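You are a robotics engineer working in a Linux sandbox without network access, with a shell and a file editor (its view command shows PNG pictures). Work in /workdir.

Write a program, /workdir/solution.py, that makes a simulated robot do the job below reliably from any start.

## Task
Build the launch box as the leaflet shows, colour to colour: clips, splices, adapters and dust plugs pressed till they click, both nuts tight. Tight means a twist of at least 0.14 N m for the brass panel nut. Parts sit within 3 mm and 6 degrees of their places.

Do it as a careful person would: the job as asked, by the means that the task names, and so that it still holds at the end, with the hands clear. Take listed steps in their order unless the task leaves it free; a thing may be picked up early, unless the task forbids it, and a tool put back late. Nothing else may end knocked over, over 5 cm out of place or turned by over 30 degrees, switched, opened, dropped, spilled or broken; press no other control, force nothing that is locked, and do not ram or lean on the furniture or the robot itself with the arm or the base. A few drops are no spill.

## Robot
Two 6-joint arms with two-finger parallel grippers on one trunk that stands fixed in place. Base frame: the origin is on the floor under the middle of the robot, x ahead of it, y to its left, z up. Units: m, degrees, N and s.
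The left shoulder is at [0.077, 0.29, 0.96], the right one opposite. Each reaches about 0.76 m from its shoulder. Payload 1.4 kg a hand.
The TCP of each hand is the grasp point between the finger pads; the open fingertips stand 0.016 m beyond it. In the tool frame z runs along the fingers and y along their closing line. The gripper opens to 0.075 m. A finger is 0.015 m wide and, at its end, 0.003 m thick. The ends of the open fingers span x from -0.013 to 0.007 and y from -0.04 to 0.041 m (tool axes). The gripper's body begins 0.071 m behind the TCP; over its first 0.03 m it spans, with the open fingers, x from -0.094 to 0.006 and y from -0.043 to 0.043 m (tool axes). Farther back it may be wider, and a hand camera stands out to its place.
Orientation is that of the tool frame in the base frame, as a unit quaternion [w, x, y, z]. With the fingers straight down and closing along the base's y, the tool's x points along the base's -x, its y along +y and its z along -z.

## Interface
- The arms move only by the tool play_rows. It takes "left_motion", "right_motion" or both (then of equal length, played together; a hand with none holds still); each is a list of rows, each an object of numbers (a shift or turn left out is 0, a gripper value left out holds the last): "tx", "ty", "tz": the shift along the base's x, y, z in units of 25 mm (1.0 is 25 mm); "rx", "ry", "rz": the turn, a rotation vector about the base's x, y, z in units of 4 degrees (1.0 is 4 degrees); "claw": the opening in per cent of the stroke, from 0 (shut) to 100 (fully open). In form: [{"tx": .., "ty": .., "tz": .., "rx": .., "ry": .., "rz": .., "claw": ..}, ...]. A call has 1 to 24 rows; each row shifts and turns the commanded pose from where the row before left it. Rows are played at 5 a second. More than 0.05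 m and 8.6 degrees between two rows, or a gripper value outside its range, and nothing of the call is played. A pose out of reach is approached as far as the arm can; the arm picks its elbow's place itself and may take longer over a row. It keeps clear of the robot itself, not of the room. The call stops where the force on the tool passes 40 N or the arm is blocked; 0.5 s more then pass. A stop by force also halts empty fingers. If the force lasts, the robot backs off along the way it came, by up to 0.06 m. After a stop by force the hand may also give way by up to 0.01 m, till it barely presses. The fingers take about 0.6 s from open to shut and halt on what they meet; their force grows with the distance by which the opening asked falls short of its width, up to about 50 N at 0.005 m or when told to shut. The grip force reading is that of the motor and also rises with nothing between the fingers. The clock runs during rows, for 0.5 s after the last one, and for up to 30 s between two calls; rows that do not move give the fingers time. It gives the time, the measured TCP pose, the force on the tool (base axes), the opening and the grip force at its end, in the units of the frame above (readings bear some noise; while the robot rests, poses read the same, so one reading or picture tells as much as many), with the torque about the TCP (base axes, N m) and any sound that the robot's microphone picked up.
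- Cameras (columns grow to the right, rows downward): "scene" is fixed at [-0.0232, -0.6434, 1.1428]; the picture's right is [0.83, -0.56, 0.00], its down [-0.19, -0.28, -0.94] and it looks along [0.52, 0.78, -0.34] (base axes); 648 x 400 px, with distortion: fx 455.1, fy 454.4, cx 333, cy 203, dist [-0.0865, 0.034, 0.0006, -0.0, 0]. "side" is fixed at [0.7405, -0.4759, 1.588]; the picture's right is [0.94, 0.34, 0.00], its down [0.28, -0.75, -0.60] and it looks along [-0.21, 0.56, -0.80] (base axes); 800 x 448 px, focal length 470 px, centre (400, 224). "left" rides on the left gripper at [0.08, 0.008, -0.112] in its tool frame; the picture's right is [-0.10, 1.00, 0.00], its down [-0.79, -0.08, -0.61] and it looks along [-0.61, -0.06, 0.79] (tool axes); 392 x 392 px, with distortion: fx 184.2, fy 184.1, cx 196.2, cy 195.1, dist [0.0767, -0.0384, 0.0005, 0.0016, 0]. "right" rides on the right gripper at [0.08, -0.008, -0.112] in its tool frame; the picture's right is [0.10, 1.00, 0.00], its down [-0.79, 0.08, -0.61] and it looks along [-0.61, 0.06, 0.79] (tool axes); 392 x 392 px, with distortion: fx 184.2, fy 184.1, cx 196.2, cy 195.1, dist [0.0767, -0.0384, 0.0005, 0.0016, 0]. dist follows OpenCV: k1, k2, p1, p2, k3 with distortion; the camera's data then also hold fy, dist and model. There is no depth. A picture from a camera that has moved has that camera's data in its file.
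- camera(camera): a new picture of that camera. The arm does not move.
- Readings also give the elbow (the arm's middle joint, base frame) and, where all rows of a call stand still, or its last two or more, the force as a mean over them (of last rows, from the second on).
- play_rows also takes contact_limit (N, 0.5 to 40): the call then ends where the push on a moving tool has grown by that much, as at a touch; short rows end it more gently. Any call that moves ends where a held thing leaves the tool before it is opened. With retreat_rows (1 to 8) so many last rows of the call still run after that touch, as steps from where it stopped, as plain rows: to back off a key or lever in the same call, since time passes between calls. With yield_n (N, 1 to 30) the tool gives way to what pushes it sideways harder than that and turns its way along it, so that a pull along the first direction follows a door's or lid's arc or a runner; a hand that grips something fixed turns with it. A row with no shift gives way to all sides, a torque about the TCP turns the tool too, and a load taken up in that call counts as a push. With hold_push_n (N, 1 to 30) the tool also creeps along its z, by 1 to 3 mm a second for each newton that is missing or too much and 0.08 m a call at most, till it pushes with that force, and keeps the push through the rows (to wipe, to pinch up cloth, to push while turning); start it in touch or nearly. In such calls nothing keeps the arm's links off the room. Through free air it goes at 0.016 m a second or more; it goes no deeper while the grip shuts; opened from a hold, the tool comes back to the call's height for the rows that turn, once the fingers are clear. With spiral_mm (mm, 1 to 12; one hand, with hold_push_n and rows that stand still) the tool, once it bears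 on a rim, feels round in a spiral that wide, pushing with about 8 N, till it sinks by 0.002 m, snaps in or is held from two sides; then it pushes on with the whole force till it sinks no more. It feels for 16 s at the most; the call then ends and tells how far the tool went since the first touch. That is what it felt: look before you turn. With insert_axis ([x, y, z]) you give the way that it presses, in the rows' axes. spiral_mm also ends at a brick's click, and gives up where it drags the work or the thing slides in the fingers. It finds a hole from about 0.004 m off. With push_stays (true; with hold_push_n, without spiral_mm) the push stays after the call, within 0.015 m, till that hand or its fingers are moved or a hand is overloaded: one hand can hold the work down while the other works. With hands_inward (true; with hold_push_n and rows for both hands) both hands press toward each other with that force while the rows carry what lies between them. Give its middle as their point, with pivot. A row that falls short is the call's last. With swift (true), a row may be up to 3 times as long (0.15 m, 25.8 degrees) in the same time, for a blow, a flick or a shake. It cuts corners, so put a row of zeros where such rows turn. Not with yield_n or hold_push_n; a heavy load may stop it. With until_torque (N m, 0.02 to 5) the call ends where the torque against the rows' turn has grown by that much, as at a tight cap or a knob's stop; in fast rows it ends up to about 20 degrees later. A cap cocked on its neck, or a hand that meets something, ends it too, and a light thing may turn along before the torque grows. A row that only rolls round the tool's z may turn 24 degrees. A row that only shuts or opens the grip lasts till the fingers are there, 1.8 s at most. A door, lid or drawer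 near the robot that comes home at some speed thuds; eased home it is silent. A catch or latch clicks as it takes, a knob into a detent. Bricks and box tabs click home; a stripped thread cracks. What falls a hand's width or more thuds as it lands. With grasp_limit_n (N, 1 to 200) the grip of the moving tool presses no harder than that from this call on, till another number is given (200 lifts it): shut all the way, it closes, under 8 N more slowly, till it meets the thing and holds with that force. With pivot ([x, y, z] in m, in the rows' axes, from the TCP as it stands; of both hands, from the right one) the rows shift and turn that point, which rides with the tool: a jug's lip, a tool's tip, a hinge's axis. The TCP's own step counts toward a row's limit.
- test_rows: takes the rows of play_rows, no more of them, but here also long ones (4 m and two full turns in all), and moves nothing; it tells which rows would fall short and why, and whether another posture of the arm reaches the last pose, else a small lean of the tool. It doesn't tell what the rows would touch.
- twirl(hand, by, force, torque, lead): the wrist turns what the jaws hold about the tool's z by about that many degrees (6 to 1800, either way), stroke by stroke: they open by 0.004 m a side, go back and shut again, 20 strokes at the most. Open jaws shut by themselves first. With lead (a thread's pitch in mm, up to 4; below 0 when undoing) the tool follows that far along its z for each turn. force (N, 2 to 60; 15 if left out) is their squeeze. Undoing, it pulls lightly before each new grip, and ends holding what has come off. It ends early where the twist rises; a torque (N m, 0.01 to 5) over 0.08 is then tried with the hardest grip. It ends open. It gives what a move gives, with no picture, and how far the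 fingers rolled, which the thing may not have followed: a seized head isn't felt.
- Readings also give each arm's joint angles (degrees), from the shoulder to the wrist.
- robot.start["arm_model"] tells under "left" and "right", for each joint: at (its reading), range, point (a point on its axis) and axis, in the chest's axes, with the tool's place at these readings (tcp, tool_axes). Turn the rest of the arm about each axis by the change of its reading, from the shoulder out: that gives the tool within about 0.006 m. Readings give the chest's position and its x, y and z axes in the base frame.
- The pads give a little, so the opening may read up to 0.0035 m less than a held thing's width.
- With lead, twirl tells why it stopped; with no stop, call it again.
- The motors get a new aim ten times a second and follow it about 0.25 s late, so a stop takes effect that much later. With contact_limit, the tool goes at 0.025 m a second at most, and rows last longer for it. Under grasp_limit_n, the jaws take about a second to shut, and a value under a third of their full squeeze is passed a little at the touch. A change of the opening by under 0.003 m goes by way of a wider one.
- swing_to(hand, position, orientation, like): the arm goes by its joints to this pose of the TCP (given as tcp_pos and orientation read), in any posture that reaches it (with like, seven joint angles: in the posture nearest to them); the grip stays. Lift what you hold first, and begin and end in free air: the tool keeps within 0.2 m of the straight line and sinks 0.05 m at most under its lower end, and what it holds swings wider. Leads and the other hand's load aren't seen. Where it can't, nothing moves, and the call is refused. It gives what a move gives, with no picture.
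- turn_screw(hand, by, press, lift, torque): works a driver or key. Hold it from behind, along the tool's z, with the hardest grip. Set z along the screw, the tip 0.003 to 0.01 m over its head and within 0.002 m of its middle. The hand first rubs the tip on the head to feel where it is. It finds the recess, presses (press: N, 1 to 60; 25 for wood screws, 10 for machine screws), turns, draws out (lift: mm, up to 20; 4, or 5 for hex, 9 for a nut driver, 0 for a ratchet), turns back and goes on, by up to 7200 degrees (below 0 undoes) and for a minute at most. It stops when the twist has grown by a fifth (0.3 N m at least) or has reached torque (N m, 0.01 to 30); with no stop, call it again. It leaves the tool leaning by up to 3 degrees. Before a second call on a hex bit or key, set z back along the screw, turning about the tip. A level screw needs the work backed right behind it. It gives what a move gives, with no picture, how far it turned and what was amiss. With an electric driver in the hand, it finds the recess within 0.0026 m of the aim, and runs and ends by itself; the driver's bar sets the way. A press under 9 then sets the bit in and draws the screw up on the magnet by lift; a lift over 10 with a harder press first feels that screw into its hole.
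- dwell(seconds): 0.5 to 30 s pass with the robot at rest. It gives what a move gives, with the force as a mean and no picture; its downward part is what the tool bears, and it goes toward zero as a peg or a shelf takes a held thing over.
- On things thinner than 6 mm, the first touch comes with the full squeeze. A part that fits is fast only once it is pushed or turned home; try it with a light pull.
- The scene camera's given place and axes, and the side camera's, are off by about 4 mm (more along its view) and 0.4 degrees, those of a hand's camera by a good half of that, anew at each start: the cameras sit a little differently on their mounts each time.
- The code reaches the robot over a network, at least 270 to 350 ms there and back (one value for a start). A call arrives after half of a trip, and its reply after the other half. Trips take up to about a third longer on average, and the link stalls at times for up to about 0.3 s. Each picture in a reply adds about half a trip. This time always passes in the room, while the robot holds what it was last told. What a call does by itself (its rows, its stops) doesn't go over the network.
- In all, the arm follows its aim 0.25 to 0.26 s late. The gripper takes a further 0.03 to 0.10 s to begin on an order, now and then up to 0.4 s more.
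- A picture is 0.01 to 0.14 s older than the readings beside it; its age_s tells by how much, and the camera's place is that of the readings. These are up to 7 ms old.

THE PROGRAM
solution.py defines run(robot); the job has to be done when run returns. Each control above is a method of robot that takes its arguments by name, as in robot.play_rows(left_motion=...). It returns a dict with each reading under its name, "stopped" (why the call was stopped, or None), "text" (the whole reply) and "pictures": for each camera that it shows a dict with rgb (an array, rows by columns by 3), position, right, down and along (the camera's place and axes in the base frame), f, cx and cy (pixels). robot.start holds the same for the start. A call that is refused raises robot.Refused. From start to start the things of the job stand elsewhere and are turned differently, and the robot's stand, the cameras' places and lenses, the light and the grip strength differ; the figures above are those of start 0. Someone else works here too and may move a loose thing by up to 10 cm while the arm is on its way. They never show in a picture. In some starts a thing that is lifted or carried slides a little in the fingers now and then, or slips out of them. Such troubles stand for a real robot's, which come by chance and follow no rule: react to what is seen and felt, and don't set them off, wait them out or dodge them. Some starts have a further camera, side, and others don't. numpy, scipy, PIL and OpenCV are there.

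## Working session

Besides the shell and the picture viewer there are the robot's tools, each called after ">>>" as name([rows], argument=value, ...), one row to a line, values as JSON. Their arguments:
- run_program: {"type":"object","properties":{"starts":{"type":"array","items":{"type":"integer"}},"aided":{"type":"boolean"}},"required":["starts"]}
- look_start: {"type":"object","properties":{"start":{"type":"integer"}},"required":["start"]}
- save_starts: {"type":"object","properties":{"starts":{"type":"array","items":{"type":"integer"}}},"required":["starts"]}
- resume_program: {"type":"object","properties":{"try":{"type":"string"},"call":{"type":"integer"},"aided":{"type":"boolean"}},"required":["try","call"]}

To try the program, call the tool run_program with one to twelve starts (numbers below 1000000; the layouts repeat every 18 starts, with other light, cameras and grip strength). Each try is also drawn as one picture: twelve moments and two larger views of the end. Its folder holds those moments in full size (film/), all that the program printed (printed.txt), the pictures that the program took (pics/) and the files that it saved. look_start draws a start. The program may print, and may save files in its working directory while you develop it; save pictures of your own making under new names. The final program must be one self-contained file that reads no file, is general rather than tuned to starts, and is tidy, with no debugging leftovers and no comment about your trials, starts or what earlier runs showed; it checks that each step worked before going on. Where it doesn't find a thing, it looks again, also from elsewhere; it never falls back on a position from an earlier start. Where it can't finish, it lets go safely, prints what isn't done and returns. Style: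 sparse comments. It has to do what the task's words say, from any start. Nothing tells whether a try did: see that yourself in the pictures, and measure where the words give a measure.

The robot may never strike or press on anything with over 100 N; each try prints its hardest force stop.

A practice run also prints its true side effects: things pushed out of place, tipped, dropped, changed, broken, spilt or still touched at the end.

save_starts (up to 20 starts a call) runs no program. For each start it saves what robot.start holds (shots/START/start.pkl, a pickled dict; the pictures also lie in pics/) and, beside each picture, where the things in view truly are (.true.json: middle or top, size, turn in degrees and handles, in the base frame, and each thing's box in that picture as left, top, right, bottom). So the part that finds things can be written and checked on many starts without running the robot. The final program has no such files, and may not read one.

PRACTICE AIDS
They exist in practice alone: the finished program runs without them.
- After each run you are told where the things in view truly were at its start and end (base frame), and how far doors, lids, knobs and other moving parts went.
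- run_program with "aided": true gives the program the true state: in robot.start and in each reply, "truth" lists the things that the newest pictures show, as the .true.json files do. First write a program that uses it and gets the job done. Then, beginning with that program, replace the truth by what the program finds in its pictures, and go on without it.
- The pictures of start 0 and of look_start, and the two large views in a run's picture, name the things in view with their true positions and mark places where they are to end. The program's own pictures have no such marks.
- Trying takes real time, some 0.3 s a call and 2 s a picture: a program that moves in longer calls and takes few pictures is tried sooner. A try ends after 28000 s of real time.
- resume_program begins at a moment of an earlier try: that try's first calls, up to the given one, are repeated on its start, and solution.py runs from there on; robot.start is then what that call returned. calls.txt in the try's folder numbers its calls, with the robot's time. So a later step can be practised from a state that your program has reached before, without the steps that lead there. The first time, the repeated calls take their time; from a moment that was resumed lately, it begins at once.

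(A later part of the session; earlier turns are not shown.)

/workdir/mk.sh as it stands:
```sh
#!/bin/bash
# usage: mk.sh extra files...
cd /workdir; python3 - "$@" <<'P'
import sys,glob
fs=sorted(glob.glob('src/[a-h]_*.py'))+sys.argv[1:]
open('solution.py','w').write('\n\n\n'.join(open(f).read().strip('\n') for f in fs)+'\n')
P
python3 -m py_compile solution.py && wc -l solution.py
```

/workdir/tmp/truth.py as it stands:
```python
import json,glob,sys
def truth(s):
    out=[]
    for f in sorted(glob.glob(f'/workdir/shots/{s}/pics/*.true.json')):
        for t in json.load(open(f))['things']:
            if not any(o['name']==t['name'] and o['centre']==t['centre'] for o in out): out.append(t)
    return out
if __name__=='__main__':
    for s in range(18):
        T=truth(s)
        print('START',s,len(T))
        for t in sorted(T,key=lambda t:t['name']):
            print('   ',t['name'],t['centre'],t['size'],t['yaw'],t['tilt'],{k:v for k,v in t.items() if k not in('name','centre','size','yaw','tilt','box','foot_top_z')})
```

```bash
cd /workdir && cat src/e_plan.py
```

```text
# ---------------------------------------------------------------- where to look from and how to get there

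def viewpoints(bench, arm, target, distances, unlike=None):
    """Poses from which the hand camera sees the target clear of the hand, the best first."""
    ahead, options = bearing(target - arm.base), []
    for turn, pitch, gaze, distance in itertools.product(rad([0, -45, 45, -90, 90]), rad(range(-20, 51, 10)),
                                                         rad([2, 16]), distances):
        R = downward(ahead + turn, pitch)
        sight = R @ [-np.sin(gaze), 0, np.cos(gaze)]
        T = pose(R, target - distance * sight - R @ arm.camera[:3, 3])
        q = inverse(arm.side, T)
        angle = np.pi if unlike is None else norm(aligning(sight, unit(target - unlike.T[:3, 3])))
        if slack(q) > 6 and q[2] > rad(34) and T[2, 3] > TABLE + 0.06 and angle > rad(12):
            cost = distance / 0.05 + (np.arccos(-sight[2]) / rad(22)) ** 2 + abs(q - arm.q).max() / rad(100)
            options.append((cost + max(0.0, 28 - np.degrees(angle)) / 2, T))
    for _, T in sorted(options, key=lambda o: o[0]):
        X = apply(T, hand_points(STROKE))
        if (slack(arm.solve(T)) > 2 and all(clearance(X, t, 0.03) > 0.025 for t in bench.things)
                and bench.in_plain_sight(apply(T, arm.camera[:3, 3]), target, 0.012)):
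            yield T


def calibration_poses(arm, target, count, rng):
    """Poses with widely different wrist angles that all show the target."""
    out = []
    for _ in range(20000):
        R = rot(rad(rng.normal(0, 16, 3)) * [1, 1, 0]) @ downward(rng.uniform(-np.pi, np.pi))
        sight = R @ arm.camera[:3, :3] @ unit(np.array([rng.uniform(-0.5, 0.5), rng.uniform(-0.65, -0.25), 1]))
        T = pose(R, target - rng.uniform(0.2, 0.3) * sight - R @ arm.camera[:3, 3])
        q = inverse(arm.side, T)
        if slack(q) > 10 and q[2] > rad(42) and R[2, 2] < -0.75 and 0.86 < T[2, 3] < 0.97 and 0.3 < T[0, 3] < 0.62:
            out.append((q[5], T))
            if len(out) == 5 * count:
                break
    return [T for _, T in sorted(out, key=lambda o: o[0] * np.sign(0.01 - arm.q[5]))[2::5]]


def outline(thing):
    """Points all over a thing's underside, in its own frame."""
    if thing.kind in SHAPE:
        return thing.form.hull
    x, y = (np.linspace(-s / 2, s / 2, int(s / 0.02) + 2) for s in thing.form.size[:2])
    return np.array(list(itertools.product(x, y, [0.0])))


def route(bench, arm, goal, opening):
    """Joint vectors that lead to the goal over everything on the table."""
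    end = arm.solve(goal)
    if slack(end) < 0:
        raise Trouble('a pose is out of reach')
    X = hand_points(opening)[::3]
    if arm.load:
        X = np.r_[X, apply(arm.load.local, outline(arm.load))]

    def line(a, b):
        return list(np.linspace(a, b, int(abs((b - a) / rad([5, 6, 8, 8, 10, 20])).max()) + 2))

    def farthest(path):
        return max(apply(arm.tool_at(q, 0), X)[:, 0].max() for q in path)

    path = line(arm.q, end)
    if farthest(path) > max(0.67, farthest([arm.q, end]) + 0.01):
        via = np.r_[(arm.q[0] + end[0]) / 2, rad([40, 90, 50]), (arm.q[4:] + end[4:]) / 2]
        path = min(path, line(arm.q, via) + line(via, end)[1:], key=farthest)
    lifts = []
    for q in path:
        Y = apply(arm.tool_at(q, 0), X)
        floor = np.full(len(Y), TABLE + (0.11 if bench.case.local is None else 0.05))
        if bench.case.local is not None and not bench.case.held:
            floor[bench.case.spacing(Y) < 0.035] = TABLE + (0.1 if bench.shut else 0.08)
        lifts.append(max(0.0, (floor + (0.012 if arm.weight else 0) - Y[:, 2]).max()))
    stops = []
    for i, q in enumerate(path):
        lift = max(lifts[max(i - 1, 0):i + 2])
        high = inverse(arm.side, shifted(forward(arm.side, q), UP * lift))
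        stops.append(high if slack(high) > 1 else q + FREE[1] * lift / tool_jacobian(arm.side, q)[2, 1])
    return stops + [end]


# ---------------------------------------------------------------- the leaflet's steps

Step = namedtuple('Step', 'name kind hue frame seat')
# How far above its seat a part first meets it, and how far off it may be then (mm).
ENTRY = dict(spool=23.2, clip=7.8, splice=3, panel=8, nut=5.5, adapter=11, plug=7.6)
PLAY = dict(spool=0.9, clip=1.0, splice=1.5, panel=1.0, nut=1.1, adapter=0.7, plug=0.7)
STROKE_START, STROKE_ANGLE = rad(-97), rad(205)


def leaflet():
    def at(xy, z):
        return pose(p=np.array([*xy, z]) * MM)

    return ([Step(f'{k} spool', 'spool', CLASS[k], 'case', at(xy, 4)) for k, xy in HUBS.items()]
            + [Step(f'clip on the {k} spool', 'clip', RED, 'case', at(xy, 30.5)) for k, xy in HUBS.items()]
            + [Step(f'splice {i + 1}', 'splice', PURPLE, 'case', at(xy, 16.5)) for i, xy in enumerate(CRADLES)]
            + [Step('panel', 'panel', None, 'case', at((0, 0), LEDGE))]
            + [Step(f'nut {i + 1}', 'nut', WARM, 'case', at(xy, 52.5)) for i, xy in enumerate(STUDS)]
            + [Step(f'{k} adapter', 'adapter', CLASS[k], 'panel', at(xy, -9)) for k, xy in PORTS.items()]
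            + [Step(f'{k} dust plug', 'plug', CLASS[k], 'panel', at(xy, 9)) for k, xy in PORTS.items()])


STEPS = leaflet()
PANEL_STEP = next(s for s in STEPS if s.kind == 'panel')


# ---------------------------------------------------------------- grasps and places

# Where the fingertips go (mm), the axis along which they close (None: any), width, length and a cost.
Hold = namedtuple('Hold', 'point axis width length cost')
HOLDS = dict(
    spool=[Hold((0, 0, 16), None, 56, 0, 0)],
    clip=[Hold((0, 0, 3), None, 23.7, 0, 0)],
    nut=[Hold((0, 0, 8), None, 21.2, 0, 0)],
    splice=[Hold((x, 0, 1.5), 1, 6.1, 25, abs(x) / 3) for x in (0, -9, 9)] + [Hold((0, 0, 1.5), 0, 37.8, 6, 3)],
    adapter=[Hold((0, 0, 16), 1, 11.2, 13, 0), Hold((0, 0, 16), 0, 13.1, 11, 1)],
    plug=[Hold((0, 0, 12), 1, 5.7, 11, 0), Hold((0, 0, 12), 0, 11.3, 6, 1.5)],
    panel=[Hold((0, 14, 12), 1, 13.3, 0, 0), Hold((0, 14, 14), 0, 65, 0, 2)],
    case=[Hold((0, y, 32), 1, 3, 0, 0) for y in (-66.5, 66.5)] + [Hold((x, 14, 32), 0, 3, 0, 1) for x in (-101.5, 101.5)])
LYING_HOLD = dict(spool=13, clip=6, nut=12, splice=3, adapter=21, plug=16)
Grasp = namedtuple('Grasp', 'cost tool grip opening width blocker')
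Move = namedtuple('Move', 'cost arm grasp goal')


def hand_at(point, yaw, pitch):
    """The tool's pose that has the pads over a point and their lowest corner level with it."""
    R = downward(yaw, pitch)
    T = pose(R, point - R @ [np.interp(pitch, rad([-25, 0, 45]), [-5 * MM, 0, 6 * MM]), 0, TIP])
    return shifted(T, UP * (point[2] - apply(T, [[-5 * MM, 0, TIP], [6 * MM, 0, TIP]])[:, 2].min()))


def crowding(things, tool, opening):
    """A cost for the hand's nearness to things, and the loose part that is in its way."""
    X = apply(tool, hand_points(opening))
    if X[:, 2].min() < TABLE + 0.5 * MM:
        return np.inf, None
    cost, blocker = 4 * max(0.0, 1 - (X[-len(BODY):, 2].min() - TABLE) / 0.012) ** 2, None
    for thing in things:
        room = clearance(X, thing, 8 * MM)
        cost += 6 * (1 - max(room, 0) / (8 * MM)) ** 2
        if room < 0.5 * MM:
            if thing.on or thing.kind not in SHAPE:
                return np.inf, None
            cost, blocker = cost + 20, thing
    return cost, blocker


def grasps(bench, arm, thing, count, square=False):
    """The cheapest ways to pick a thing up. Square ones close on its faces, a part's with an upright hand."""
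    T, small, tilt = thing.T, thing.kind in SHAPE, tilt_of(thing.T)
    pitches = [0] if square and small else rad([0, 10, 20, 28, 36, 43, 48, 53, 57] + [-20, -30, -38] * int(tilt > rad(20)))
    options = []
    for hold in HOLDS[thing.kind][:1 if square and small else None]:
        point, skews = apply(T, np.array(hold.point) * MM), rad([0, -15, 15, -30, 30] if small and not square else [0])
        if tilt > rad(20):
            point = apply(T, np.array([hold.point[0], 0, LYING_HOLD[thing.kind]]) * MM)
            point[2] = max(point[2] - 4 * MM, TABLE + thing.lift + 1.5 * MM)
        if hold.axis is not None:
            axes = [T[:3, hold.axis]]
        elif np.sin(tilt) > 0.3:
            axes = [unit(np.cross(UP, T[:3, 2]))]
        else:
            axes, skews = [rot_z(bearing(point - arm.base) + a)[:, 1] for a in rad(range(0, 180, 15))], [0]
        for axis, side, skew, pitch in itertools.product(axes, (-1, 1), skews, pitches):
            tool = hand_at(point, bearing(axis) - side * np.pi / 2 + skew, pitch)
            turn = aligning(side * axis, tool[:3, 1])
            cost = hold.cost + (norm(turn) / rad(15)) ** 2 + (pitch / rad(35)) ** 2 + arm.strain(tool)
            cost += 5 * sum(apart(tool, F, 8 * MM, 25) < 1 for F in thing.failed)
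            if cost < np.inf and norm(turn) < rad(40):
                span = (hold.width + hold.length * np.sin(norm(turn))) * MM
                options.append((cost, tool, inv(tool) @ turned(T, turn, point), span, hold.width * MM))
    others = [t for t in bench.things if t is not thing and (t.kind != 'tray' or thing.lift < 3 * MM)]
    out = []
    for cost, tool, grip, span, width in sorted(options, key=lambda o: o[0])[:3 * count]:
        for opening, extra in ((min(span + 0.016, STROKE), 0), (min(span + 0.009, STROKE), 2)):
            near, blocker = crowding(others, tool, opening)
            if near < np.inf and clearance(apply(tool, hand_points(opening)), thing, MM) > 0.5 * MM:
                out.append(Grasp(cost + near + extra, tool, grip, opening, width, blocker))
            if near < 2:
                break
    return sorted(out, key=lambda g: g.cost)[:count]


def pinched(part, tool, grip):
    """A part's pose once the fingers have turned and drawn it into line."""
    T, closing = part.T, tool[:3, 1]
    if not part.form.lathed:
        T = turned(T, aligning(T[:3, :3] @ grip[1, :3], closing), apply(tool, [0, 0, TIP]))
    return shifted(T, closing * (closing @ (tool @ grip - T)[:3, 3]))


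def seating(bench, arm, step, grip, width):
    """The cost of the best way round for a part in its seat, and that pose in the seat's frame."""
    F, thing = getattr(bench, step.frame).T, FORM[step.kind]
    turns = [0] if step.kind == 'panel' else range(0, 360, 10 if thing.lathed else 180)
    fitted = [t for t in bench.frames + bench.on_show() if not t.held and t.kind != step.kind or t.on is bench.panel]
    options = []
    for seat in (step.seat @ pose(rot_z(rad(a))) for a in turns):
        tool = F @ seat @ inv(grip)
        cost = arm.strain(tool) + arm.strain(shifted(tool, UP * (ENTRY[step.kind] * MM + 0.03)))
        if cost < np.inf:
            roll = inverse(arm.side, inv(arm.trunk()) @ tool)[5] - arm.rig.x[5]
            if step.kind == 'nut':
                cost = ((roll - STROKE_START) / rad(5)) ** 2
            else:
                cost += 2 * np.exp(-(roll / rad(35)) ** 2) + norm((apply(tool, arm.camera[:3, 3]) - F[:3, 3])[:2]) / 0.06
            options.append((cost, seat, tool))
    best = np.inf, None
    for cost, seat, tool in sorted(options, key=lambda o: o[0]):
        if cost < best[0]:
            best = min(best, (cost + crowding(fitted, tool, width + 8 * MM)[0], seat), key=lambda o: o[0])
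    return best


def direct(bench, arm, thing, step):
    """The best grasp with which the thing can go straight into its seat, or None."""
    if thing.kind in SHAPE and (tilt_of(thing.T) > rad(6) or thing.lift > 3 * MM):
        return None
    options = grasps(bench, arm, thing, 1 if thing.kind in SHAPE else 20, square=True)
    options = [g._replace(cost=g.cost + seating(bench, arm, step, g.grip, g.width)[0]) for g in options]
    return min((g for g in options if g.cost < np.inf), key=lambda g: g.cost, default=None)


def places(bench, thing, rng, aside):
    """Random places for a thing, as x, y and yaw, with their costs; those of a part are for its middle."""
    base, small, count = shoulder('left'), thing.kind in SHAPE, 4000
    radius, ahead, yaw = rng.uniform([0.33, rad(-65), -np.pi], [0.62, rad(45), np.pi], (count, 3)).T
    if thing is bench.case:
        radius, ahead = rng.uniform([0.37, rad(-35)], [0.44, rad(35)], (count, 2)).T
        yaw = ahead + rng.choice([-0.5, 0.5], count) * np.pi + rng.normal(0, rad(15), count)
    xy = base[:2] + radius[:, None] * np.c_[np.cos(ahead), np.sin(ahead)]

    def laid_out(X):
        Z = (xy @ [1, 1j])[:, None] + np.exp(1j * yaw)[:, None] * (X[:, :2] @ [1, 1j])
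        return np.dstack([Z.real, Z.imag, np.full(Z.shape, TABLE)])

    X, girth = (laid_out(np.zeros((1, 3))), thing.girth) if small else (laid_out(outline(thing)), 0.0)
    cost = np.where(bench.from_edge(X).min(1) < girth + (0.025 if small else 0.008), np.inf, 0.0)
    for other in bench.things + bench.reserved:
        if other is not thing and not other.on:
            room = other.spacing(X).min(1) - girth
            movable = not small and (other.kind in SHAPE or other is bench.panel)
            cost += np.where(room > 0.015, 0, (12 if other is bench.panel else 3) if movable else np.inf)
            cost += np.clip(1 - room / (0.055 if other is bench.case else 0.04), 0, 1) ** 2 * (5 if small else 1.5)
    if thing is bench.case:
        seats = np.array([s.seat[:3, 3] for s in STEPS])
        reach = norm((laid_out(seats) - base)[..., :2], axis=2)
        cost += np.exp((reach.max(1) - 0.445) / 0.008) + np.exp((0.345 - reach.min(1)) / 0.008)
        cost += np.clip(0.22 - xy[:, 1], 0, None) / 0.04
    elif small:
        cost += np.where(radius < 0.45, ((radius - 0.39) / 0.06) ** 2, 8 + 30 * (radius - 0.45))
        cost += 3 * (aside & (xy[:, 1] < 0.35))
    else:
        cost += ((radius - 0.48) / 0.1) ** 2
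    order = np.argsort(cost)[:min(np.isfinite(cost).sum(), 1200)]
    return np.c_[xy, yaw][order], cost[order]


def tiltings(thing, grasp):
    """Turns about the closing line that are worth making before a thing is set down, each with a cost."""
    T, axis = grasp.tool @ grasp.grip, grasp.tool[:3, 1]
    lean = np.arctan2(np.cross(UP, T[:3, 2]) @ axis, T[2, 2])
    if abs(T[:3, 2] @ axis) > 0.5:
        return [(0.0, 30)]
    if abs(lean) < rad(20):
        return [(-lean, 0)]
    foot = abs(np.cross(axis, T[:3, 2]) @ T[:3, :3])[:2] @ thing.form.half[0, :2]
    tipping = min(np.arctan2(foot, thing.form.middle[2]), rad(40))
    out = [(np.sign(lean) * share * tipping - lean, 5 * share ** 2) for share in (0, 0.3, 0.6)]
    return out + [(-np.sign(lean) * rad(75), 15) if abs(lean) > rad(135) else (0.0, 15)]


def prospect(bench, worker, thing, goal):
    """A cost for what remains to be done with a thing once it stands at the goal."""
    kept = thing.local, thing.on
    thing.local, thing.on = goal, None
    if thing.kind in SHAPE:
        thing.local = flat(goal[0, 3], goal[1, 3], yaw_of(goal))
        cost = min([8.0] + [0.5 * g.cost for g in grasps(bench, worker, thing, 1, square=True)])
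    else:
        grasp = bench.panel.local is not None and not bench.shut and direct(bench, worker, bench.panel, PANEL_STEP)
        cost = min(0.3 * grasp.cost if grasp else np.inf, 5 if thing is bench.case else 14)
    thing.local, thing.on = kept
    return cost


def transfer(bench, worker, holds, thing, rng, aside=False):
    """The best Move for a thing, by a random search over holds (an arm and a grasp) and places."""
    spots, costs = places(bench, thing, rng, aside)
    ways = sorted(((g.cost + extra, arm, g, turn, extra < 10) for arm, g in holds for turn, extra in tiltings(thing, g)),
                  key=lambda w: w[0])
    others = [t for t in bench.things if t is not thing and (thing.kind in SHAPE or t.kind not in SHAPE)]
    best, looks = Move(np.inf, None, None, None), 0
    for u, v in rng.random((4000 if ways and len(spots) else 0, 2)):
        cost, arm, grasp, turn, upright = ways[int(len(ways) * u ** 1.5)]
        i = int(len(spots) * v ** 2.5)
        cost += costs[i] * (1 if upright else 0.2)
        if cost >= best.cost or looks > 40:
            continue
        R = rot(grasp.tool[:3, 1] * turn) @ grasp.tool[:3, :3] @ grasp.grip[:3, :3]
        R = rot_z(spots[i, 2] - bearing(R[:, 0] if upright else R[:, 2])) @ R
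        goal = pose(R, np.r_[spots[i, :2] - (R @ thing.form.middle)[:2], TABLE - (thing.form.hull @ R[2]).min()])
        tool = goal @ inv(grasp.grip)
        cost += arm.strain(tool)
        if not upright:
            home = arm.base - goal[:3, 3]
            cost += (wrap(spots[i, 2] - bearing(home)) / rad(30)) ** 2 + ((norm(home[:2]) - 0.46) / 0.06) ** 2
        if cost < best.cost:
            cost += arm.strain(shifted(tool, UP * 0.04)) + crowding(others, tool, grasp.width + 0.012)[0]
        if cost < best.cost and upright:
            cost, looks = cost + prospect(bench, worker, thing, goal), looks + 1
        if cost < best.cost:
            best = Move(cost, arm, grasp, goal)
    if best.arm is None:
        raise Trouble(f'no way to move the {thing.kind}')
    return best


def next_offset(tried, play):
    """The offset most likely to find a hole that was missed at those tried (mm)."""
    grid = np.mgrid[-3:3.1:0.25, -3:3.1:0.25].reshape(2, -1).T
    belief = (1 + norm(grid, axis=1) ** 2 / 2) ** -2.5
    for miss in tried:
        belief *= 1 - 0.9 * np.exp(-(norm(grid - miss, axis=1) / play) ** 4)
    return grid[np.argmax(np.exp(-(norm(grid[:, None] - grid, axis=2) / play) ** 2) @ belief)]
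```

```bash
cd /workdir && cat src/b_vision.py
```

```text
# ---------------------------------------------------------------- models (sizes in mm)

def box(x, y, z0, z1, dx, dy, colour=''):
    return False, np.array([x, y, (z0 + z1) / 2]) * MM, np.array([dx, dy, z1 - z0]) * MM / 2, colour


def disc(x, y, z0, z1, d, colour=''):
    return (True,) + box(x, y, z0, z1, d, d, colour)[1:]


RGB = dict(table=(95, 98, 104), black=(35, 35, 37), alu=(185, 185, 188), white=(190, 188, 182),
           steel=(150, 150, 155), hole=(60, 60, 64), shade=(70, 68, 64), yellow=(215, 165, 20),
           orange=(215, 80, 25), red=(180, 35, 35), purple=(120, 80, 170), brass=(170, 130, 40),
           blue=(30, 55, 185), green=(40, 130, 55), beige=(200, 170, 115), teal=(45, 155, 165))
HUBS = {'yellow': (-46, 24), 'orange': (46, 24)}
CRADLES = ((-36, -36), (36, -36))
STUDS = ((-88, -14), (88, -14))
PORTS = {'blue': (-54, -38), 'green': (-18, -38), 'beige': (18, -38), 'teal': (54, -38)}
RIM, LEDGE, STUD_TOP, PIN_TOP, PLATE = 54.5, 50.0, 58.0, 38.3, 2.0


def case_solids():
    s = [box(0, 0, 0, 3, 206, 136, 'black'), box(0, -68, 16.5, 39.4, 110.6, 0.05, 'yellow')]
    for e in (-1, 1):
        s += [box(0, e * 66.5, 0, RIM, 206, 3, 'black'), box(e * 101.5, 0, 0, RIM, 3, 136, 'black')]
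    for colour, (x, y) in HUBS.items():
        s += [disc(x, y, 3, 3.3, 40.3, colour), disc(x, y, 3, 27.2, 14.4, colour), disc(x, y, 3, PIN_TOP, 5, 'steel')]
    for x, y in STUDS:
        s += [box(np.sign(x) * 90, y, 0, LEDGE, 20, 20, 'black'), disc(x, y, LEDGE, STUD_TOP, 5, 'steel')]
    for (x0, y), e in itertools.product(CRADLES, (-1, 1)):
        x = x0 + 16.7 * e
        for bx, by, top, dx, dy in ((x, y, 14.2, 11.7, 13.3), (x + 4.6 * e, y, 18.1, 2.5, 13.3),
                                    (x, y - 5.45, 19.5, 11.7, 2.5), (x, y + 5.45, 19.5, 11.7, 2.5)):
            s += [box(bx, by, 3, top, dx, dy, 'shade'), box(bx, by, top, top + 0.02, dx, dy, 'white')]
    return s


def panel_solids():
    top, paint = PLATE, PLATE + 0.02
    s = [box(0, 0, 0, top, 198, 128, 'alu'), box(0, 14, 20, 26.5, 65, 13.3, 'black')]
    for colour, (x, y) in PORTS.items():
        s += [box(x, y, top, paint, 14, 11.6, 'hole')]
        s += [box(x, y + 11 * e, top, paint, 28, 6, colour) for e in (-1, 1)]
    for x, y in STUDS:
        s += [disc(x, y, top, paint, 7.2, 'hole'), disc(np.sign(x) * 26, 14, top, 20, 7.6, 'black')]
    return s


def raised(solids, dz):
    return [(r, c + UP * dz * MM, h, k) for r, c, h, k in solids]


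def rings(solid, n=20):
    """The lower and the upper outline of a solid."""
    is_round, c, h, _ = solid
    a = np.linspace(0, 2 * np.pi, n, endpoint=False)
    ring = np.c_[np.cos(a), np.sin(a), 0 * a] * 1.008 if is_round else [[1, -1, 0], [1, 1, 0], [-1, 1, 0], [-1, -1, 0]]
    return c + ring * h - h[2] * UP, c + ring * h + h[2] * UP


# Slabs from the foot up; 'dark' and 'light' mark a hole's mouth and the splice's cap.
SHAPES = {
    'spool': [disc(0, 0, 0, 2, 56), disc(0, 0, 2, 24, 50, 'none'), disc(0, 0, 24, 26, 56),
              disc(0, 0, 26, 26.02, 16, 'none')],
    'clip': [disc(0, 0, 0, 10.4, 23.7), disc(0, 0, 10.4, 11.7, 21.9), disc(0, 0, 0, 0.02, 5.2, 'dark')],
    'splice': [box(0, 0, 0, 4.7, 37.8, 6.1), box(0, 0, 4.7, 6.5, 30, 5.2, 'light')],
    'nut': [disc(0, 0, 0, 1.3, 15.5), disc(0, 0, 1.3, 7, 11), disc(0, 0, 7, 16.5, 21.2), disc(0, 0, 16.5, 17.7, 18.5)],
    'adapter': [box(0, 0, 0, 11, 13.2, 10.8), box(0, 0, 11, 13.4, 22, 10.9), box(0, 0, 13.4, 25.6, 13.1, 11.2),
                box(0, 0, 24.8, 24.82, 9, 7.2, 'dark')],
    'plug': [box(0, 0, 0, 8, 9, 7), box(0, 0, 8, 9.5, 13, 10.7), box(0, 0, 9.5, 20.3, 11.3, 5.7)],
}


class Solids:
    """Upright boxes and cylinders in one frame."""

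    def __init__(self, solids):
        self.solids = solids
        self.round = np.array([s[0] for s in solids])
        self.lathed = self.round[0]
        self.mid = np.array([s[1] for s in solids])
        self.half = np.array([s[2] for s in solids])
        X = np.vstack([np.vstack(rings(s)) for s in solids])
        self.hull = X[ConvexHull(X).vertices]
        self.size = np.ptp(self.hull, axis=0)
        self.middle = UP * self.hull[:, 2].max() / 2
        self.radius = norm(self.hull - self.middle, axis=1).max()

    def distances(self, X):
        """Signed distance of each point from the nearest solid."""
        d = abs(X[:, None] - self.mid) - self.half
        d[:, self.round, :2] = (norm(X[:, None, :2] - self.mid[self.round, :2], axis=2)
                                - self.half[self.round, 0])[..., None] * [1, 0] - [0, 1]
        return (norm(np.maximum(d, 0), axis=2) + np.minimum(d.max(2), 0)).min(1)

    def cast(self, eye, rays):
        """Distance to and index of the first solid on each ray (-1: none)."""
        rel = self.mid - eye
        i, k = np.nonzero((rel ** 2).sum(1) - (rays @ rel.T) ** 2 < (self.half ** 2).sum(1))
        d, c, h = np.where(abs(rays[i]) < 1e-9, 1e-9, rays[i]), rel[k], self.half[k]
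        near, far = (c - np.sign(d) * h) / d, (c + np.sign(d) * h) / d
        r = self.round[k]
        a, b = (d[r, :2] ** 2).sum(1), (d[r, :2] * c[r, :2]).sum(1)
        q = b * b - a * ((c[r, :2] ** 2).sum(1) - h[r, 0] ** 2)
        root = np.sqrt(np.maximum(q, 0))
        near[r, :2] = np.where(q > 0, (b - root) / a, np.inf)[:, None]
        far[r, :2] = ((b + root) / a)[:, None]
        t = near.max(1)
        hit = np.flatnonzero((t < far.min(1)) & (t > 0))
        hit = hit[np.argsort(-t[hit])]
        dist, index = np.full(len(rays), np.inf), np.full(len(rays), -1)
        dist[i[hit]], index[i[hit]] = t[hit], k[hit]
        return dist, index


class Model(Solids):
    """Case or panel, for edge fitting. The others give no edges but may hide some or lie behind them."""

    def __init__(self, solids, others=()):
        super().__init__([*solids, *others])
        self.own = solids
        self.rgb = np.array([RGB[s[3]] for s in self.solids] + [RGB['table']], float)
        self.paint = [s for s in solids if s[3] in CLASS]
        self.fixed = self.fixed_edges()

    @staticmethod
    def along(a, b):
        n = int(np.clip(norm(b - a) / 0.0025, 2, 30))
        return np.c_[a + (b - a) * (np.arange(n)[:, None] + 1) / (n + 1), np.tile(unit(b - a), (n, 1))]

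    def fixed_edges(self):
        out = []
        for is_round, c, h, _ in self.own:
            ends = [(1,) if v < 1e-4 else (-1, 1) for v in h]
            if is_round:
                a = np.linspace(0, 2 * np.pi, int(np.clip(2500 * h[0], 10, 40)), endpoint=False)
                ring = np.c_[np.cos(a), np.sin(a), 0 * a]
                out += [np.c_[c + h[0] * ring + e * h[2] * UP, np.cross(UP, ring)] for e in ends[2]]
                continue
            for i in np.flatnonzero(h >= MM):
                j, k = (i + 1) % 3, (i + 2) % 3
                E = np.diag(h)
                for m in (c + a * E[j] + b * E[k] for a in ends[j] for b in ends[k]):
                    out.append(self.along(m - E[i], m + E[i]))
        return np.vstack(out)

    def edges(self, eye):
        """Points on the edges with their tangents."""
        out = [self.fixed]
        for is_round, c, h, _ in self.own:
            e = (eye - c)[:2]
            if is_round and h[2] > MM and norm(e) > h[0]:
                for a in np.arctan2(e[1], e[0]) + np.array([-1, 1]) * np.arccos(h[0] / norm(e)):
                    m = c + h[0] * np.array([np.cos(a), np.sin(a), 0])
                    out.append(self.along(m - h[2] * UP, m + h[2] * UP))
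        out = np.vstack(out)
        return out[:, :3], out[:, 3:]


# ---------------------------------------------------------------- pictures

RED, ORANGE, WARM, GREEN, TEAL, BLUE, PURPLE = range(1, 8)
# Hue range in degrees and least saturation of each class; brass, beige and yellow share one.
HUES = {RED: (-20, 9, 0.4), ORANGE: (9, 29, 0.45), WARM: (29, 66, 0.2), GREEN: (100, 150, 0.3),
        TEAL: (165, 205, 0.3), BLUE: (215, 250, 0.5), PURPLE: (255, 295, 0.2)}
CLASS = dict(red=RED, orange=ORANGE, yellow=WARM, brass=WARM, beige=WARM, green=GREEN, teal=TEAL,
             blue=BLUE, purple=PURPLE)


def grown(mask, n):
    return cv2.dilate(np.uint8(mask), np.ones((2 * n + 1, 2 * n + 1), np.uint8)) > 0


def hue_saturation(rgb):
    a, b = rgb @ [0.816, -0.408, -0.408], rgb @ [0, 0.707, -0.707]
    return (np.degrees(np.arctan2(b, a)) + 40) % 360 - 40, np.hypot(a, b) / (rgb.mean(-1) + 6)


def classify(rgb):
    """The picture balanced on its greys, and each pixel's colour class (0: none)."""
    few = rgb[::4, ::4].reshape(-1, 3)
    grey = few[(hue_saturation(few)[1] < 0.16) & (abs(few.mean(1) - 125) < 65)]
    if len(grey) > 100:
        rgb = rgb / np.median(grey / grey.mean(1, keepdims=True), axis=0)
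    hue, saturation = hue_saturation(rgb)
    classes = np.zeros(hue.shape, np.uint8)
    for k, (low, high, least) in HUES.items():
        classes[(hue >= low) & (hue < high) & (saturation > least) & (saturation * rgb.mean(-1) > 12)] = k
    return rgb, classes


class Blob(namedtuple('Blob', 'hue pixels eye ray angle saturation whole')):
    """A patch of colour; angle is the solid angle that it fills."""

    def at_height(self, z):
        return self.eye + self.ray * (z - self.eye[2]) / min(self.ray[2], -1e-3)

    def miss(self, X):
        return norm(np.cross(self.ray, X - self.eye))

    def area(self, X):
        return self.angle * norm(X - self.eye) ** 2


class View:
    """One picture. T is the camera's pose; hand marks the gripper, hidden all that edge fits skip."""

    def __init__(self, pic):
        self.rgb = np.asarray(pic['rgb'], np.float32)[..., :3]
        self.size = np.array(self.rgb.shape[1::-1])
        self.f = np.array([pic['f'], pic.get('fy') or pic['f']], float)
        self.c = np.array([pic['cx'], pic['cy']], float)
        self.k = np.zeros(5) if pic.get('dist') is None else np.array(pic['dist'], float)
        U, _, Vt = np.linalg.svd(np.column_stack([pic['right'], pic['down'], pic['along']]))
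        self.T = pose(U @ Vt, pic['position'])
        self.hand = self.hidden = np.zeros(self.rgb.shape[:2], bool)
        self.balanced, self.colours = classify(self.rgb)

    def distort(self, n):
        x, y = n[..., 0], n[..., 1]
        r = np.minimum(x * x + y * y, 2.2)
        k1, k2, p1, p2, k3 = self.k
        g = 1 + r * (k1 + r * (k2 + r * k3))
        return np.stack([x * g + 2 * p1 * x * y + p2 * (r + 2 * x * x),
                         y * g + 2 * p2 * x * y + p1 * (r + 2 * y * y)], -1)

    def project(self, X):
        return self.distort(np.clip(X[..., :2] / np.maximum(X[..., 2:], 1e-3), -4, 4)) * self.f + self.c

    def pixel(self, X):
        return self.project(apply(inv(self.T), X))

    def rays(self, uv):
        d = (np.asarray(uv, float) - self.c) / self.f
        n = d.copy()
        for _ in range(6):
            n += d - self.distort(n)
        return unit(np.concatenate([n, np.ones_like(n[..., :1])], -1))

    def shows(self, uv, margin=3):
        inside = (uv >= margin).all(-1) & (uv <= self.size - 1 - margin).all(-1)
        ij = np.int32(np.clip(uv + 0.5, 0, self.size - 1))
        return inside & ~self.hidden[ij[..., 1], ij[..., 0]]

    def sample(self, uv):
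        uv = uv.astype(np.float32)
        return cv2.remap(self.rgb, uv[..., 0], uv[..., 1], cv2.INTER_CUBIC, borderMode=cv2.BORDER_REPLICATE)

    def covered(self, pieces, grow=0):
        """Mask of the convex hulls of sets of points."""
        mask, camera = np.zeros(self.hidden.shape, np.uint8), inv(self.T)
        for X in pieces:
            X = apply(camera, X)
            X = X[X[:, 2] > 0.01]
            if len(X) > 2:
                cv2.fillConvexPoly(mask, cv2.convexHull(np.int32(self.project(X) * 8)), 1, shift=3)
        return grown(mask, grow)

    def blobs(self, hue, skip=False):
        """Patches of one colour class, largest first."""
        own = (self.colours == hue) & ~(self.hand | skip)
        count, labels = cv2.connectedComponents(np.uint8(grown(own, 1)))
        rows, columns = np.nonzero(own)
        label, beside_hand, out = labels[rows, columns], grown(self.hand, 1), []
        for k in np.flatnonzero(np.bincount(label, minlength=count) >= 10):
            uv = np.c_[columns, rows][label == k]
            ray, at = self.rays(uv.mean(0)), tuple(uv.T[::-1])
            whole = (uv > 0).all() and (uv < self.size - 1).all() and not beside_hand[at].any()
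            out.append(Blob(hue, uv, self.T[:3, 3], self.T[:3, :3] @ ray, len(uv) * ray[2] ** 3 / self.f.prod(),
                            np.median(hue_saturation(self.balanced[at])[1]), whole))
        return sorted(out, key=lambda b: -b.angle)


def visible_edges(view, model, M):
    """Edge points of a model at M (in the camera's frame), with image normals and colour steps."""
    eye = inv(M)[:3, 3]
    P, T = model.edges(eye)
    X = apply(M, P)
    keep = (X[:, 2] > 0.03) & view.shows(view.project(X))
    P, T = P[keep], T[keep]
    keep = model.cast(eye, unit(P - eye))[0] > norm(P - eye, axis=1) - 0.4 * MM
    P, T = P[keep], T[keep]
    uv = view.project(apply(M, P))
    N = unit(view.project(apply(M, P + T * 1e-4)) - uv)[:, ::-1] * [-1, 1]
    beside = uv + N * np.array([-1.4, -0.3, 0.3, 1.4])[:, None, None]
    rgb = model.rgb[model.cast(eye, view.rays(beside.reshape(-1, 2)) @ M[:3, :3])[1]].reshape(4, -1, 3)
    keep = (rgb[1] != rgb[2]).any(1) & (rgb[0] == rgb[1]).all(1) & (rgb[2] == rgb[3]).all(1)
    return P[keep], N[keep], unit(rgb[2] - rgb[1])[keep]


def match_edges(view, uv, N, step, reach):
    """The nearest strong colour step along each normal, and a weight for it."""
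    s = np.arange(-reach - 0.75, reach + 0.76, 0.25)
    line = uv[:, None] + N[:, None] * s[:, None]
    side = N[:, None, ::-1] * [0.7, -0.7]
    g = np.einsum('nsc,nc->ns', sum(view.sample(line + e * side) for e in (-1, 0, 1)) / 3, step)
    g, s = g[:, 4:] - g[:, :-4], s[3:-3]
    peak = (g[:, 1:-1] >= g[:, :-2]) & (g[:, 1:-1] > g[:, 2:])
    j = (g[:, 1:-1] * peak * np.exp(-0.5 * (s / reach) ** 2)).argmax(1)
    i = np.arange(len(uv))
    a, b, c = g[i, j], g[i, j + 1], g[i, j + 2]
    good = peak[i, j] & (b > 7)
    offset = np.where(good, s[j] + 0.125 * (a - c) / np.minimum(a - 2 * b + c, -1e-6), 0)
    return uv + N * offset[:, None], good * np.clip(b / 30, 0, 1)


def fit_edges(view, model, M, reaches, spread, least):
    """Refines M. Returns it with the share of edges met and the information on its twist."""
    start, prior = M, np.diag((0.3 / np.array(spread)) ** 2)
    for n, reach in enumerate(reaches):
        if n % 2 == 0 or n == len(reaches) - 1:
            P, N, step = visible_edges(view, model, M)
        if len(P) < 25:
            return M, 0.0, prior
        found, weight = match_edges(view, view.project(apply(M, P)), N, step, reach)
        for _ in range(3):
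            r, J = jacobian(lambda v: ((view.project(apply(M @ twist(v), P)) - found) * N).sum(1), np.zeros(6), 1e-5)
            w = weight / (1 + (r / (0.15 * reach)) ** 2)
            H = J.T @ (J * w[:, None])
            M = M @ twist(-np.linalg.solve(H + prior, J.T @ (w * r) + prior @ untwist(inv(start) @ M)))
    return M, np.sum((weight > 0) & (abs(r) < 0.6)) / max(len(r), least), H + prior


# ---------------------------------------------------------------- small parts in pictures

def slab_faces(solid):
    """Faces of a slab: corner points, outward normal, and the shading channels that they feed."""
    _, c, h, mark = solid
    low, high = rings(solid)
    faces = [(high, UP), (low, -UP)]
    if h[2] > 1e-4:
        faces += [(np.array([low[i - 1], low[i], high[i], high[i - 1]]), unit((low[i - 1] + high[i]) / 2 - c))
                  for i in range(len(low))]
    out = []
    for points, n in faces:
        feed = [0, 0, 0, 1] if mark == 'dark' else np.r_[n ** 2, 0] * (mark != 'none')
        out.append((points, n, tuple(255.0 * np.array(feed)), mark == 'light'))
    return out


class Shape(Solids):
    """A small part as a stack of slabs, drawn as coverage maps for its differently lit faces."""
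    FINE = 5

    def __init__(self, slabs, matt=0.5):
        super().__init__(slabs)
        self.matt = matt
        self.light = any(s[3] == 'light' for s in slabs)
        faces = [(s[1][2], f) for s in slabs for f in slab_faces(s)]
        self.level = np.array([z for z, _ in faces])
        self.span = np.array([s[2][2] + (s[2][2] < 1e-4) * 2 * MM for s in slabs for _ in slab_faces(s)])
        self.points = np.vstack([f[0] for _, f in faces])
        self.ends = np.cumsum([0] + [len(f[0]) for _, f in faces])
        self.normals = np.array([f[1] for _, f in faces])
        self.feeds = [f[2] for _, f in faces]
        self.cap = np.array([f[3] for _, f in faces])

    def sides(self):
        """The orientations in which the part can lie on its side, with its top toward x."""
        out, a = [], rad(np.arange(50, 131))
        for axis in range(1 if self.lathed else 2):
            height = ((self.hull - self.middle)[:, [axis, 2]] @ [np.sin(a), -np.cos(a)]).max(0)
            out += [rot_y(a[i]) @ rot_z(-axis * np.pi / 2) for i in range(12, 69) if height[i - 12:i + 13].argmin() == 12]
        return out

    def draw(self, view, M, up, corner, size):
        eye, bright = inv(M)[:3, 3], self.cap & (self.normals @ up > 0.7)
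        uv = np.int32(((view.project(apply(M, self.points)) - corner + 0.5) * self.FINE - 0.5) * 16)
        canvas = np.zeros((size[1] * self.FINE, size[0] * self.FINE, 4), np.uint8)
        front = np.flatnonzero(((eye - self.points[self.ends[:-1]]) * self.normals).sum(1) > 0)
        for i in front[np.argsort((self.span - abs(self.level - eye[2]))[front], kind='stable')]:
            cv2.fillConvexPoly(canvas, uv[self.ends[i]:self.ends[i + 1]], (0, 0, 0, 255) if bright[i] else self.feeds[i], shift=4)
        return np.float32(cv2.resize(canvas, tuple(int(v) for v in size), interpolation=cv2.INTER_AREA)) / 255


class Patch:
    """The pixels round a part, reduced to how much of the part's colour each one holds."""

    def __init__(self, view, hue, centre, radius, screened, alike):
        """The part may be covered where screened, and other things of its colour may show where alike."""
        self.view, self.camera = view, inv(view.T)
        X = apply(self.camera, centre)
        uv = view.project(X)
        reach = np.ptp(view.project(X + radius * np.r_[np.eye(3), -np.eye(3)]), axis=0) / 2 + 4
        self.corner = np.int32(np.clip(uv - reach, 0, view.size - 8))
        self.size = np.int32(np.clip(uv + reach + 1, self.corner + 8, view.size)) - self.corner
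        window = np.s_[self.corner[1]:self.corner[1] + self.size[1], self.corner[0]:self.corner[0] + self.size[0]]
        rgb, classes = view.balanced[window], view.colours[window]
        own = classes == hue
        self.use = ~grown((classes > 0) & ~grown(own, 2), 1)
        screened, alike = screened[window], alike[window]
        own &= self.use & ~alike
        self.floor, self.ceiling = np.where(alike, 0, -9)[self.use], np.where(screened, 0, 9)[self.use]
        self.clear = ~(screened | alike)[self.use]
        self.count = int(own.sum())
        mean = rgb[own].mean(0) if self.count else np.array(RGB[next(k for k in CLASS if CLASS[k] == hue)], float)
        around = np.r_[rgb[self.use & ~grown(classes == hue, 3)], np.full((20, 3), 60.0)]
        tint = rgb @ np.linalg.solve(around.T @ around / len(around) + 30 * np.eye(3), mean)
        light = rgb @ [0.299, 0.587, 0.114]
        self.inner = ~(grown(~own, 1) | screened)
        self.tint = tint[self.use] / (np.percentile(tint[own], 80) if self.count else np.inf)
        self.light = np.float32(light / (np.percentile(light[own], 65) if self.count else 100))

    def misfit(self, shape, T):
        """Residuals of the part at T: its outline in the blurred colour, its faces in the brightness."""
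        faces = cv2.GaussianBlur(shape.draw(self.view, self.camera @ T, T[2, :3], self.corner, self.size), (3, 3), 0.45)
        cover = faces.sum(2)
        solid = cover ** 6 * self.use + 1e-6
        around = cv2.GaussianBlur(solid * self.light, (5, 5), 0.8) / cv2.GaussianBlur(solid, (5, 5), 0.8)
        lit = cover * (solid * self.light + (1 - solid) * around)
        B = cv2.GaussianBlur(np.dstack([cover, faces[..., 3], lit]), (7, 7), 1.15)[self.use]
        expect = np.array([0.9, 0, 0] if shape.light else [0.2, 0, 0.75])
        a = np.linalg.solve(B.T * self.clear @ B + 3 * np.eye(3), B.T * self.clear @ self.tint + 3 * expect)
        a *= max(1.0, 0.7 / max(a[0] + a[2], 0.1))
        C, light = faces[self.inner], self.light[self.inner]
        expect = np.r_[0.6 + 0.45 * T[2, :3] ** 2, 1.3 if shape.light else 0.4]
        b = np.linalg.solve(C.T @ C + np.eye(4), C.T @ light + expect)
        b[3] = max(b[3], 1.5 * b[:3].mean()) if shape.light else min(b[3], 0.8 * b[:3].mean())
        return np.r_[np.clip(B @ a - self.tint, self.floor, self.ceiling), shape.matt * (C @ b - cover[self.inner] * light)]


def refine(residual, x, step, rounds=6):
    """Gauss-Newton with central differences; returns the parameters and the sum of squares."""
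    r = residual(x)
    for _ in range(rounds):
        J = np.column_stack([(residual(x + e) - residual(x - e)) / 2 for e in np.diag(step)])
        d = -np.linalg.solve(J.T @ J + 1e-3 * np.eye(len(x)), J.T @ r)
        d /= max(1.0, abs(d).max() / 8)
        for gain in (1.0, 0.4):
            trial = residual(x + gain * d * step)
            if trial @ trial < r @ r:
                x, r = x + gain * d * step, trial
                break
        else:
            break
        if abs(d).max() < 0.15:
            break
    return x, float(r @ r)


SHAPE = {kind: Shape(slabs, 0.05 if kind == 'nut' else 0.4) for kind, slabs in SHAPES.items()}


def fit_part(shape, patches, T, freedom, spread, rounds=6):
    """Fits a part's pose. Each row of freedom is a shift and a turn about its middle, with its spread."""
    middle, freedom, spread = apply(T, shape.middle), np.asarray(freedom, float), np.asarray(spread, float)

    def at(x):
        v = x @ freedom
        return shifted(turned(T, v[3:], middle), v[:3])

    def residual(x):
        return np.concatenate([p.misfit(shape, at(x)) for p in patches] + [0.3 * x / spread])

    step = np.where(norm(freedom[:, :3], axis=1) > 0, 0.35 * MM, rad(2.5))
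    x, cost = refine(residual, np.zeros(len(step)), step, rounds)
    return at(x), cost / max(1, sum(p.count for p in patches))
```

```bash
cd /workdir && ./mk.sh tmp/dev.py tmp/w.py && export OMP_NUM_THREADS=1 OPENBLAS_NUM_THREADS=1 && (timeout 500 python3 tmp/fake.py 2 > /tmp/f.txt 2>&1; tail -5 /tmp/f.txt; grep -c . /tmp/f.txt; grep -i "trying\|giving\|Traceback\|failed" /tmp/f.txt | head)
```

```text
2362 solution.py
   [fake] 1721 fitted green plug
   [fake] 1905 fitted beige plug
   [fake] 1995 fitted teal plug
troubles 3 last teal dust plug
FAKE 2 sim 2004 real 76 pics 307 fitted 17 tight [True, np.False_] hits []
16
```

```bash
cd /workdir && cat /tmp/f.txt | head -30; ls /tmp/fake* -d 2>/dev/null; ls tmp | head -100; grep -n "fake" tmp/fake.py | head
```

```text
   [fake] 247 fitted yellow spool
   [fake] 285 fitted orange spool
   [fake] 322 fitted red clip
   [fake] 508 fitted purple splice
   [fake] 648 fitted port panel
   [fake] 749 fitted brass nut
   [fake] 1288 fitted blue adapter
   [fake] 1377 fitted green adapter
   [fake] 1461 fitted beige adapter
   [fake] 1548 fitted teal adapter
   [fake] 1632 fitted blue plug
   [fake] 1721 fitted green plug
   [fake] 1905 fitted beige plug
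   [fake] 1995 fitted teal plug
troubles 3 last teal dust plug
FAKE 2 sim 2004 real 76 pics 307 fitted 17 tight [True, np.False_] hits []
/tmp/fake0
/tmp/fake13
/tmp/fake2
/tmp/fake3
/tmp/fake9
a.png
b.png
bundle.py
cal.pkl
casepar.pkl
cls.py
crop.py
dev.py
dims.py
ed.py
fake.py
held.py
lay.py
mont.py
ov.py
p1.py
p10.py
p11.py
p2.py
p3.py
p4.py
p5.py
p6.py
p7.py
p8.py
p9.py
plib.py
q.py
replay.py
show.py
side0.png
side1.png
side2.png
sight.pkl
t10.py
t10b.py
t11.py
t12.py
t13.py
t14.py
t15.py
t16.py
t2.py
t20.py
t21.py
t22.py
t23.py
t24.py
t25.py
t26.py
t3.py
t30.py
t31.py
t32.py
t33.py
t34.py
t35.py
t4.py
t5.py
t6.py
t7.py
t8.py
t9.py
truth.py
w.py
x2.py
x3.py
1:"""Kinematic stand-in for logic tests: python3 tmp/fake.py START [seed]"""
97:        if not s.events or s.events[-1] != e: print('   [fake] %.0f' % s.t, e)
164:    n = int(sys.argv[1]); os.makedirs(f'/tmp/fake{n}', exist_ok=True); os.chdir(f'/tmp/fake{n}'); r = Fake(n, int(sys.argv[2]) if len(sys.argv) > 2 else 0); t0 = time.time()
```

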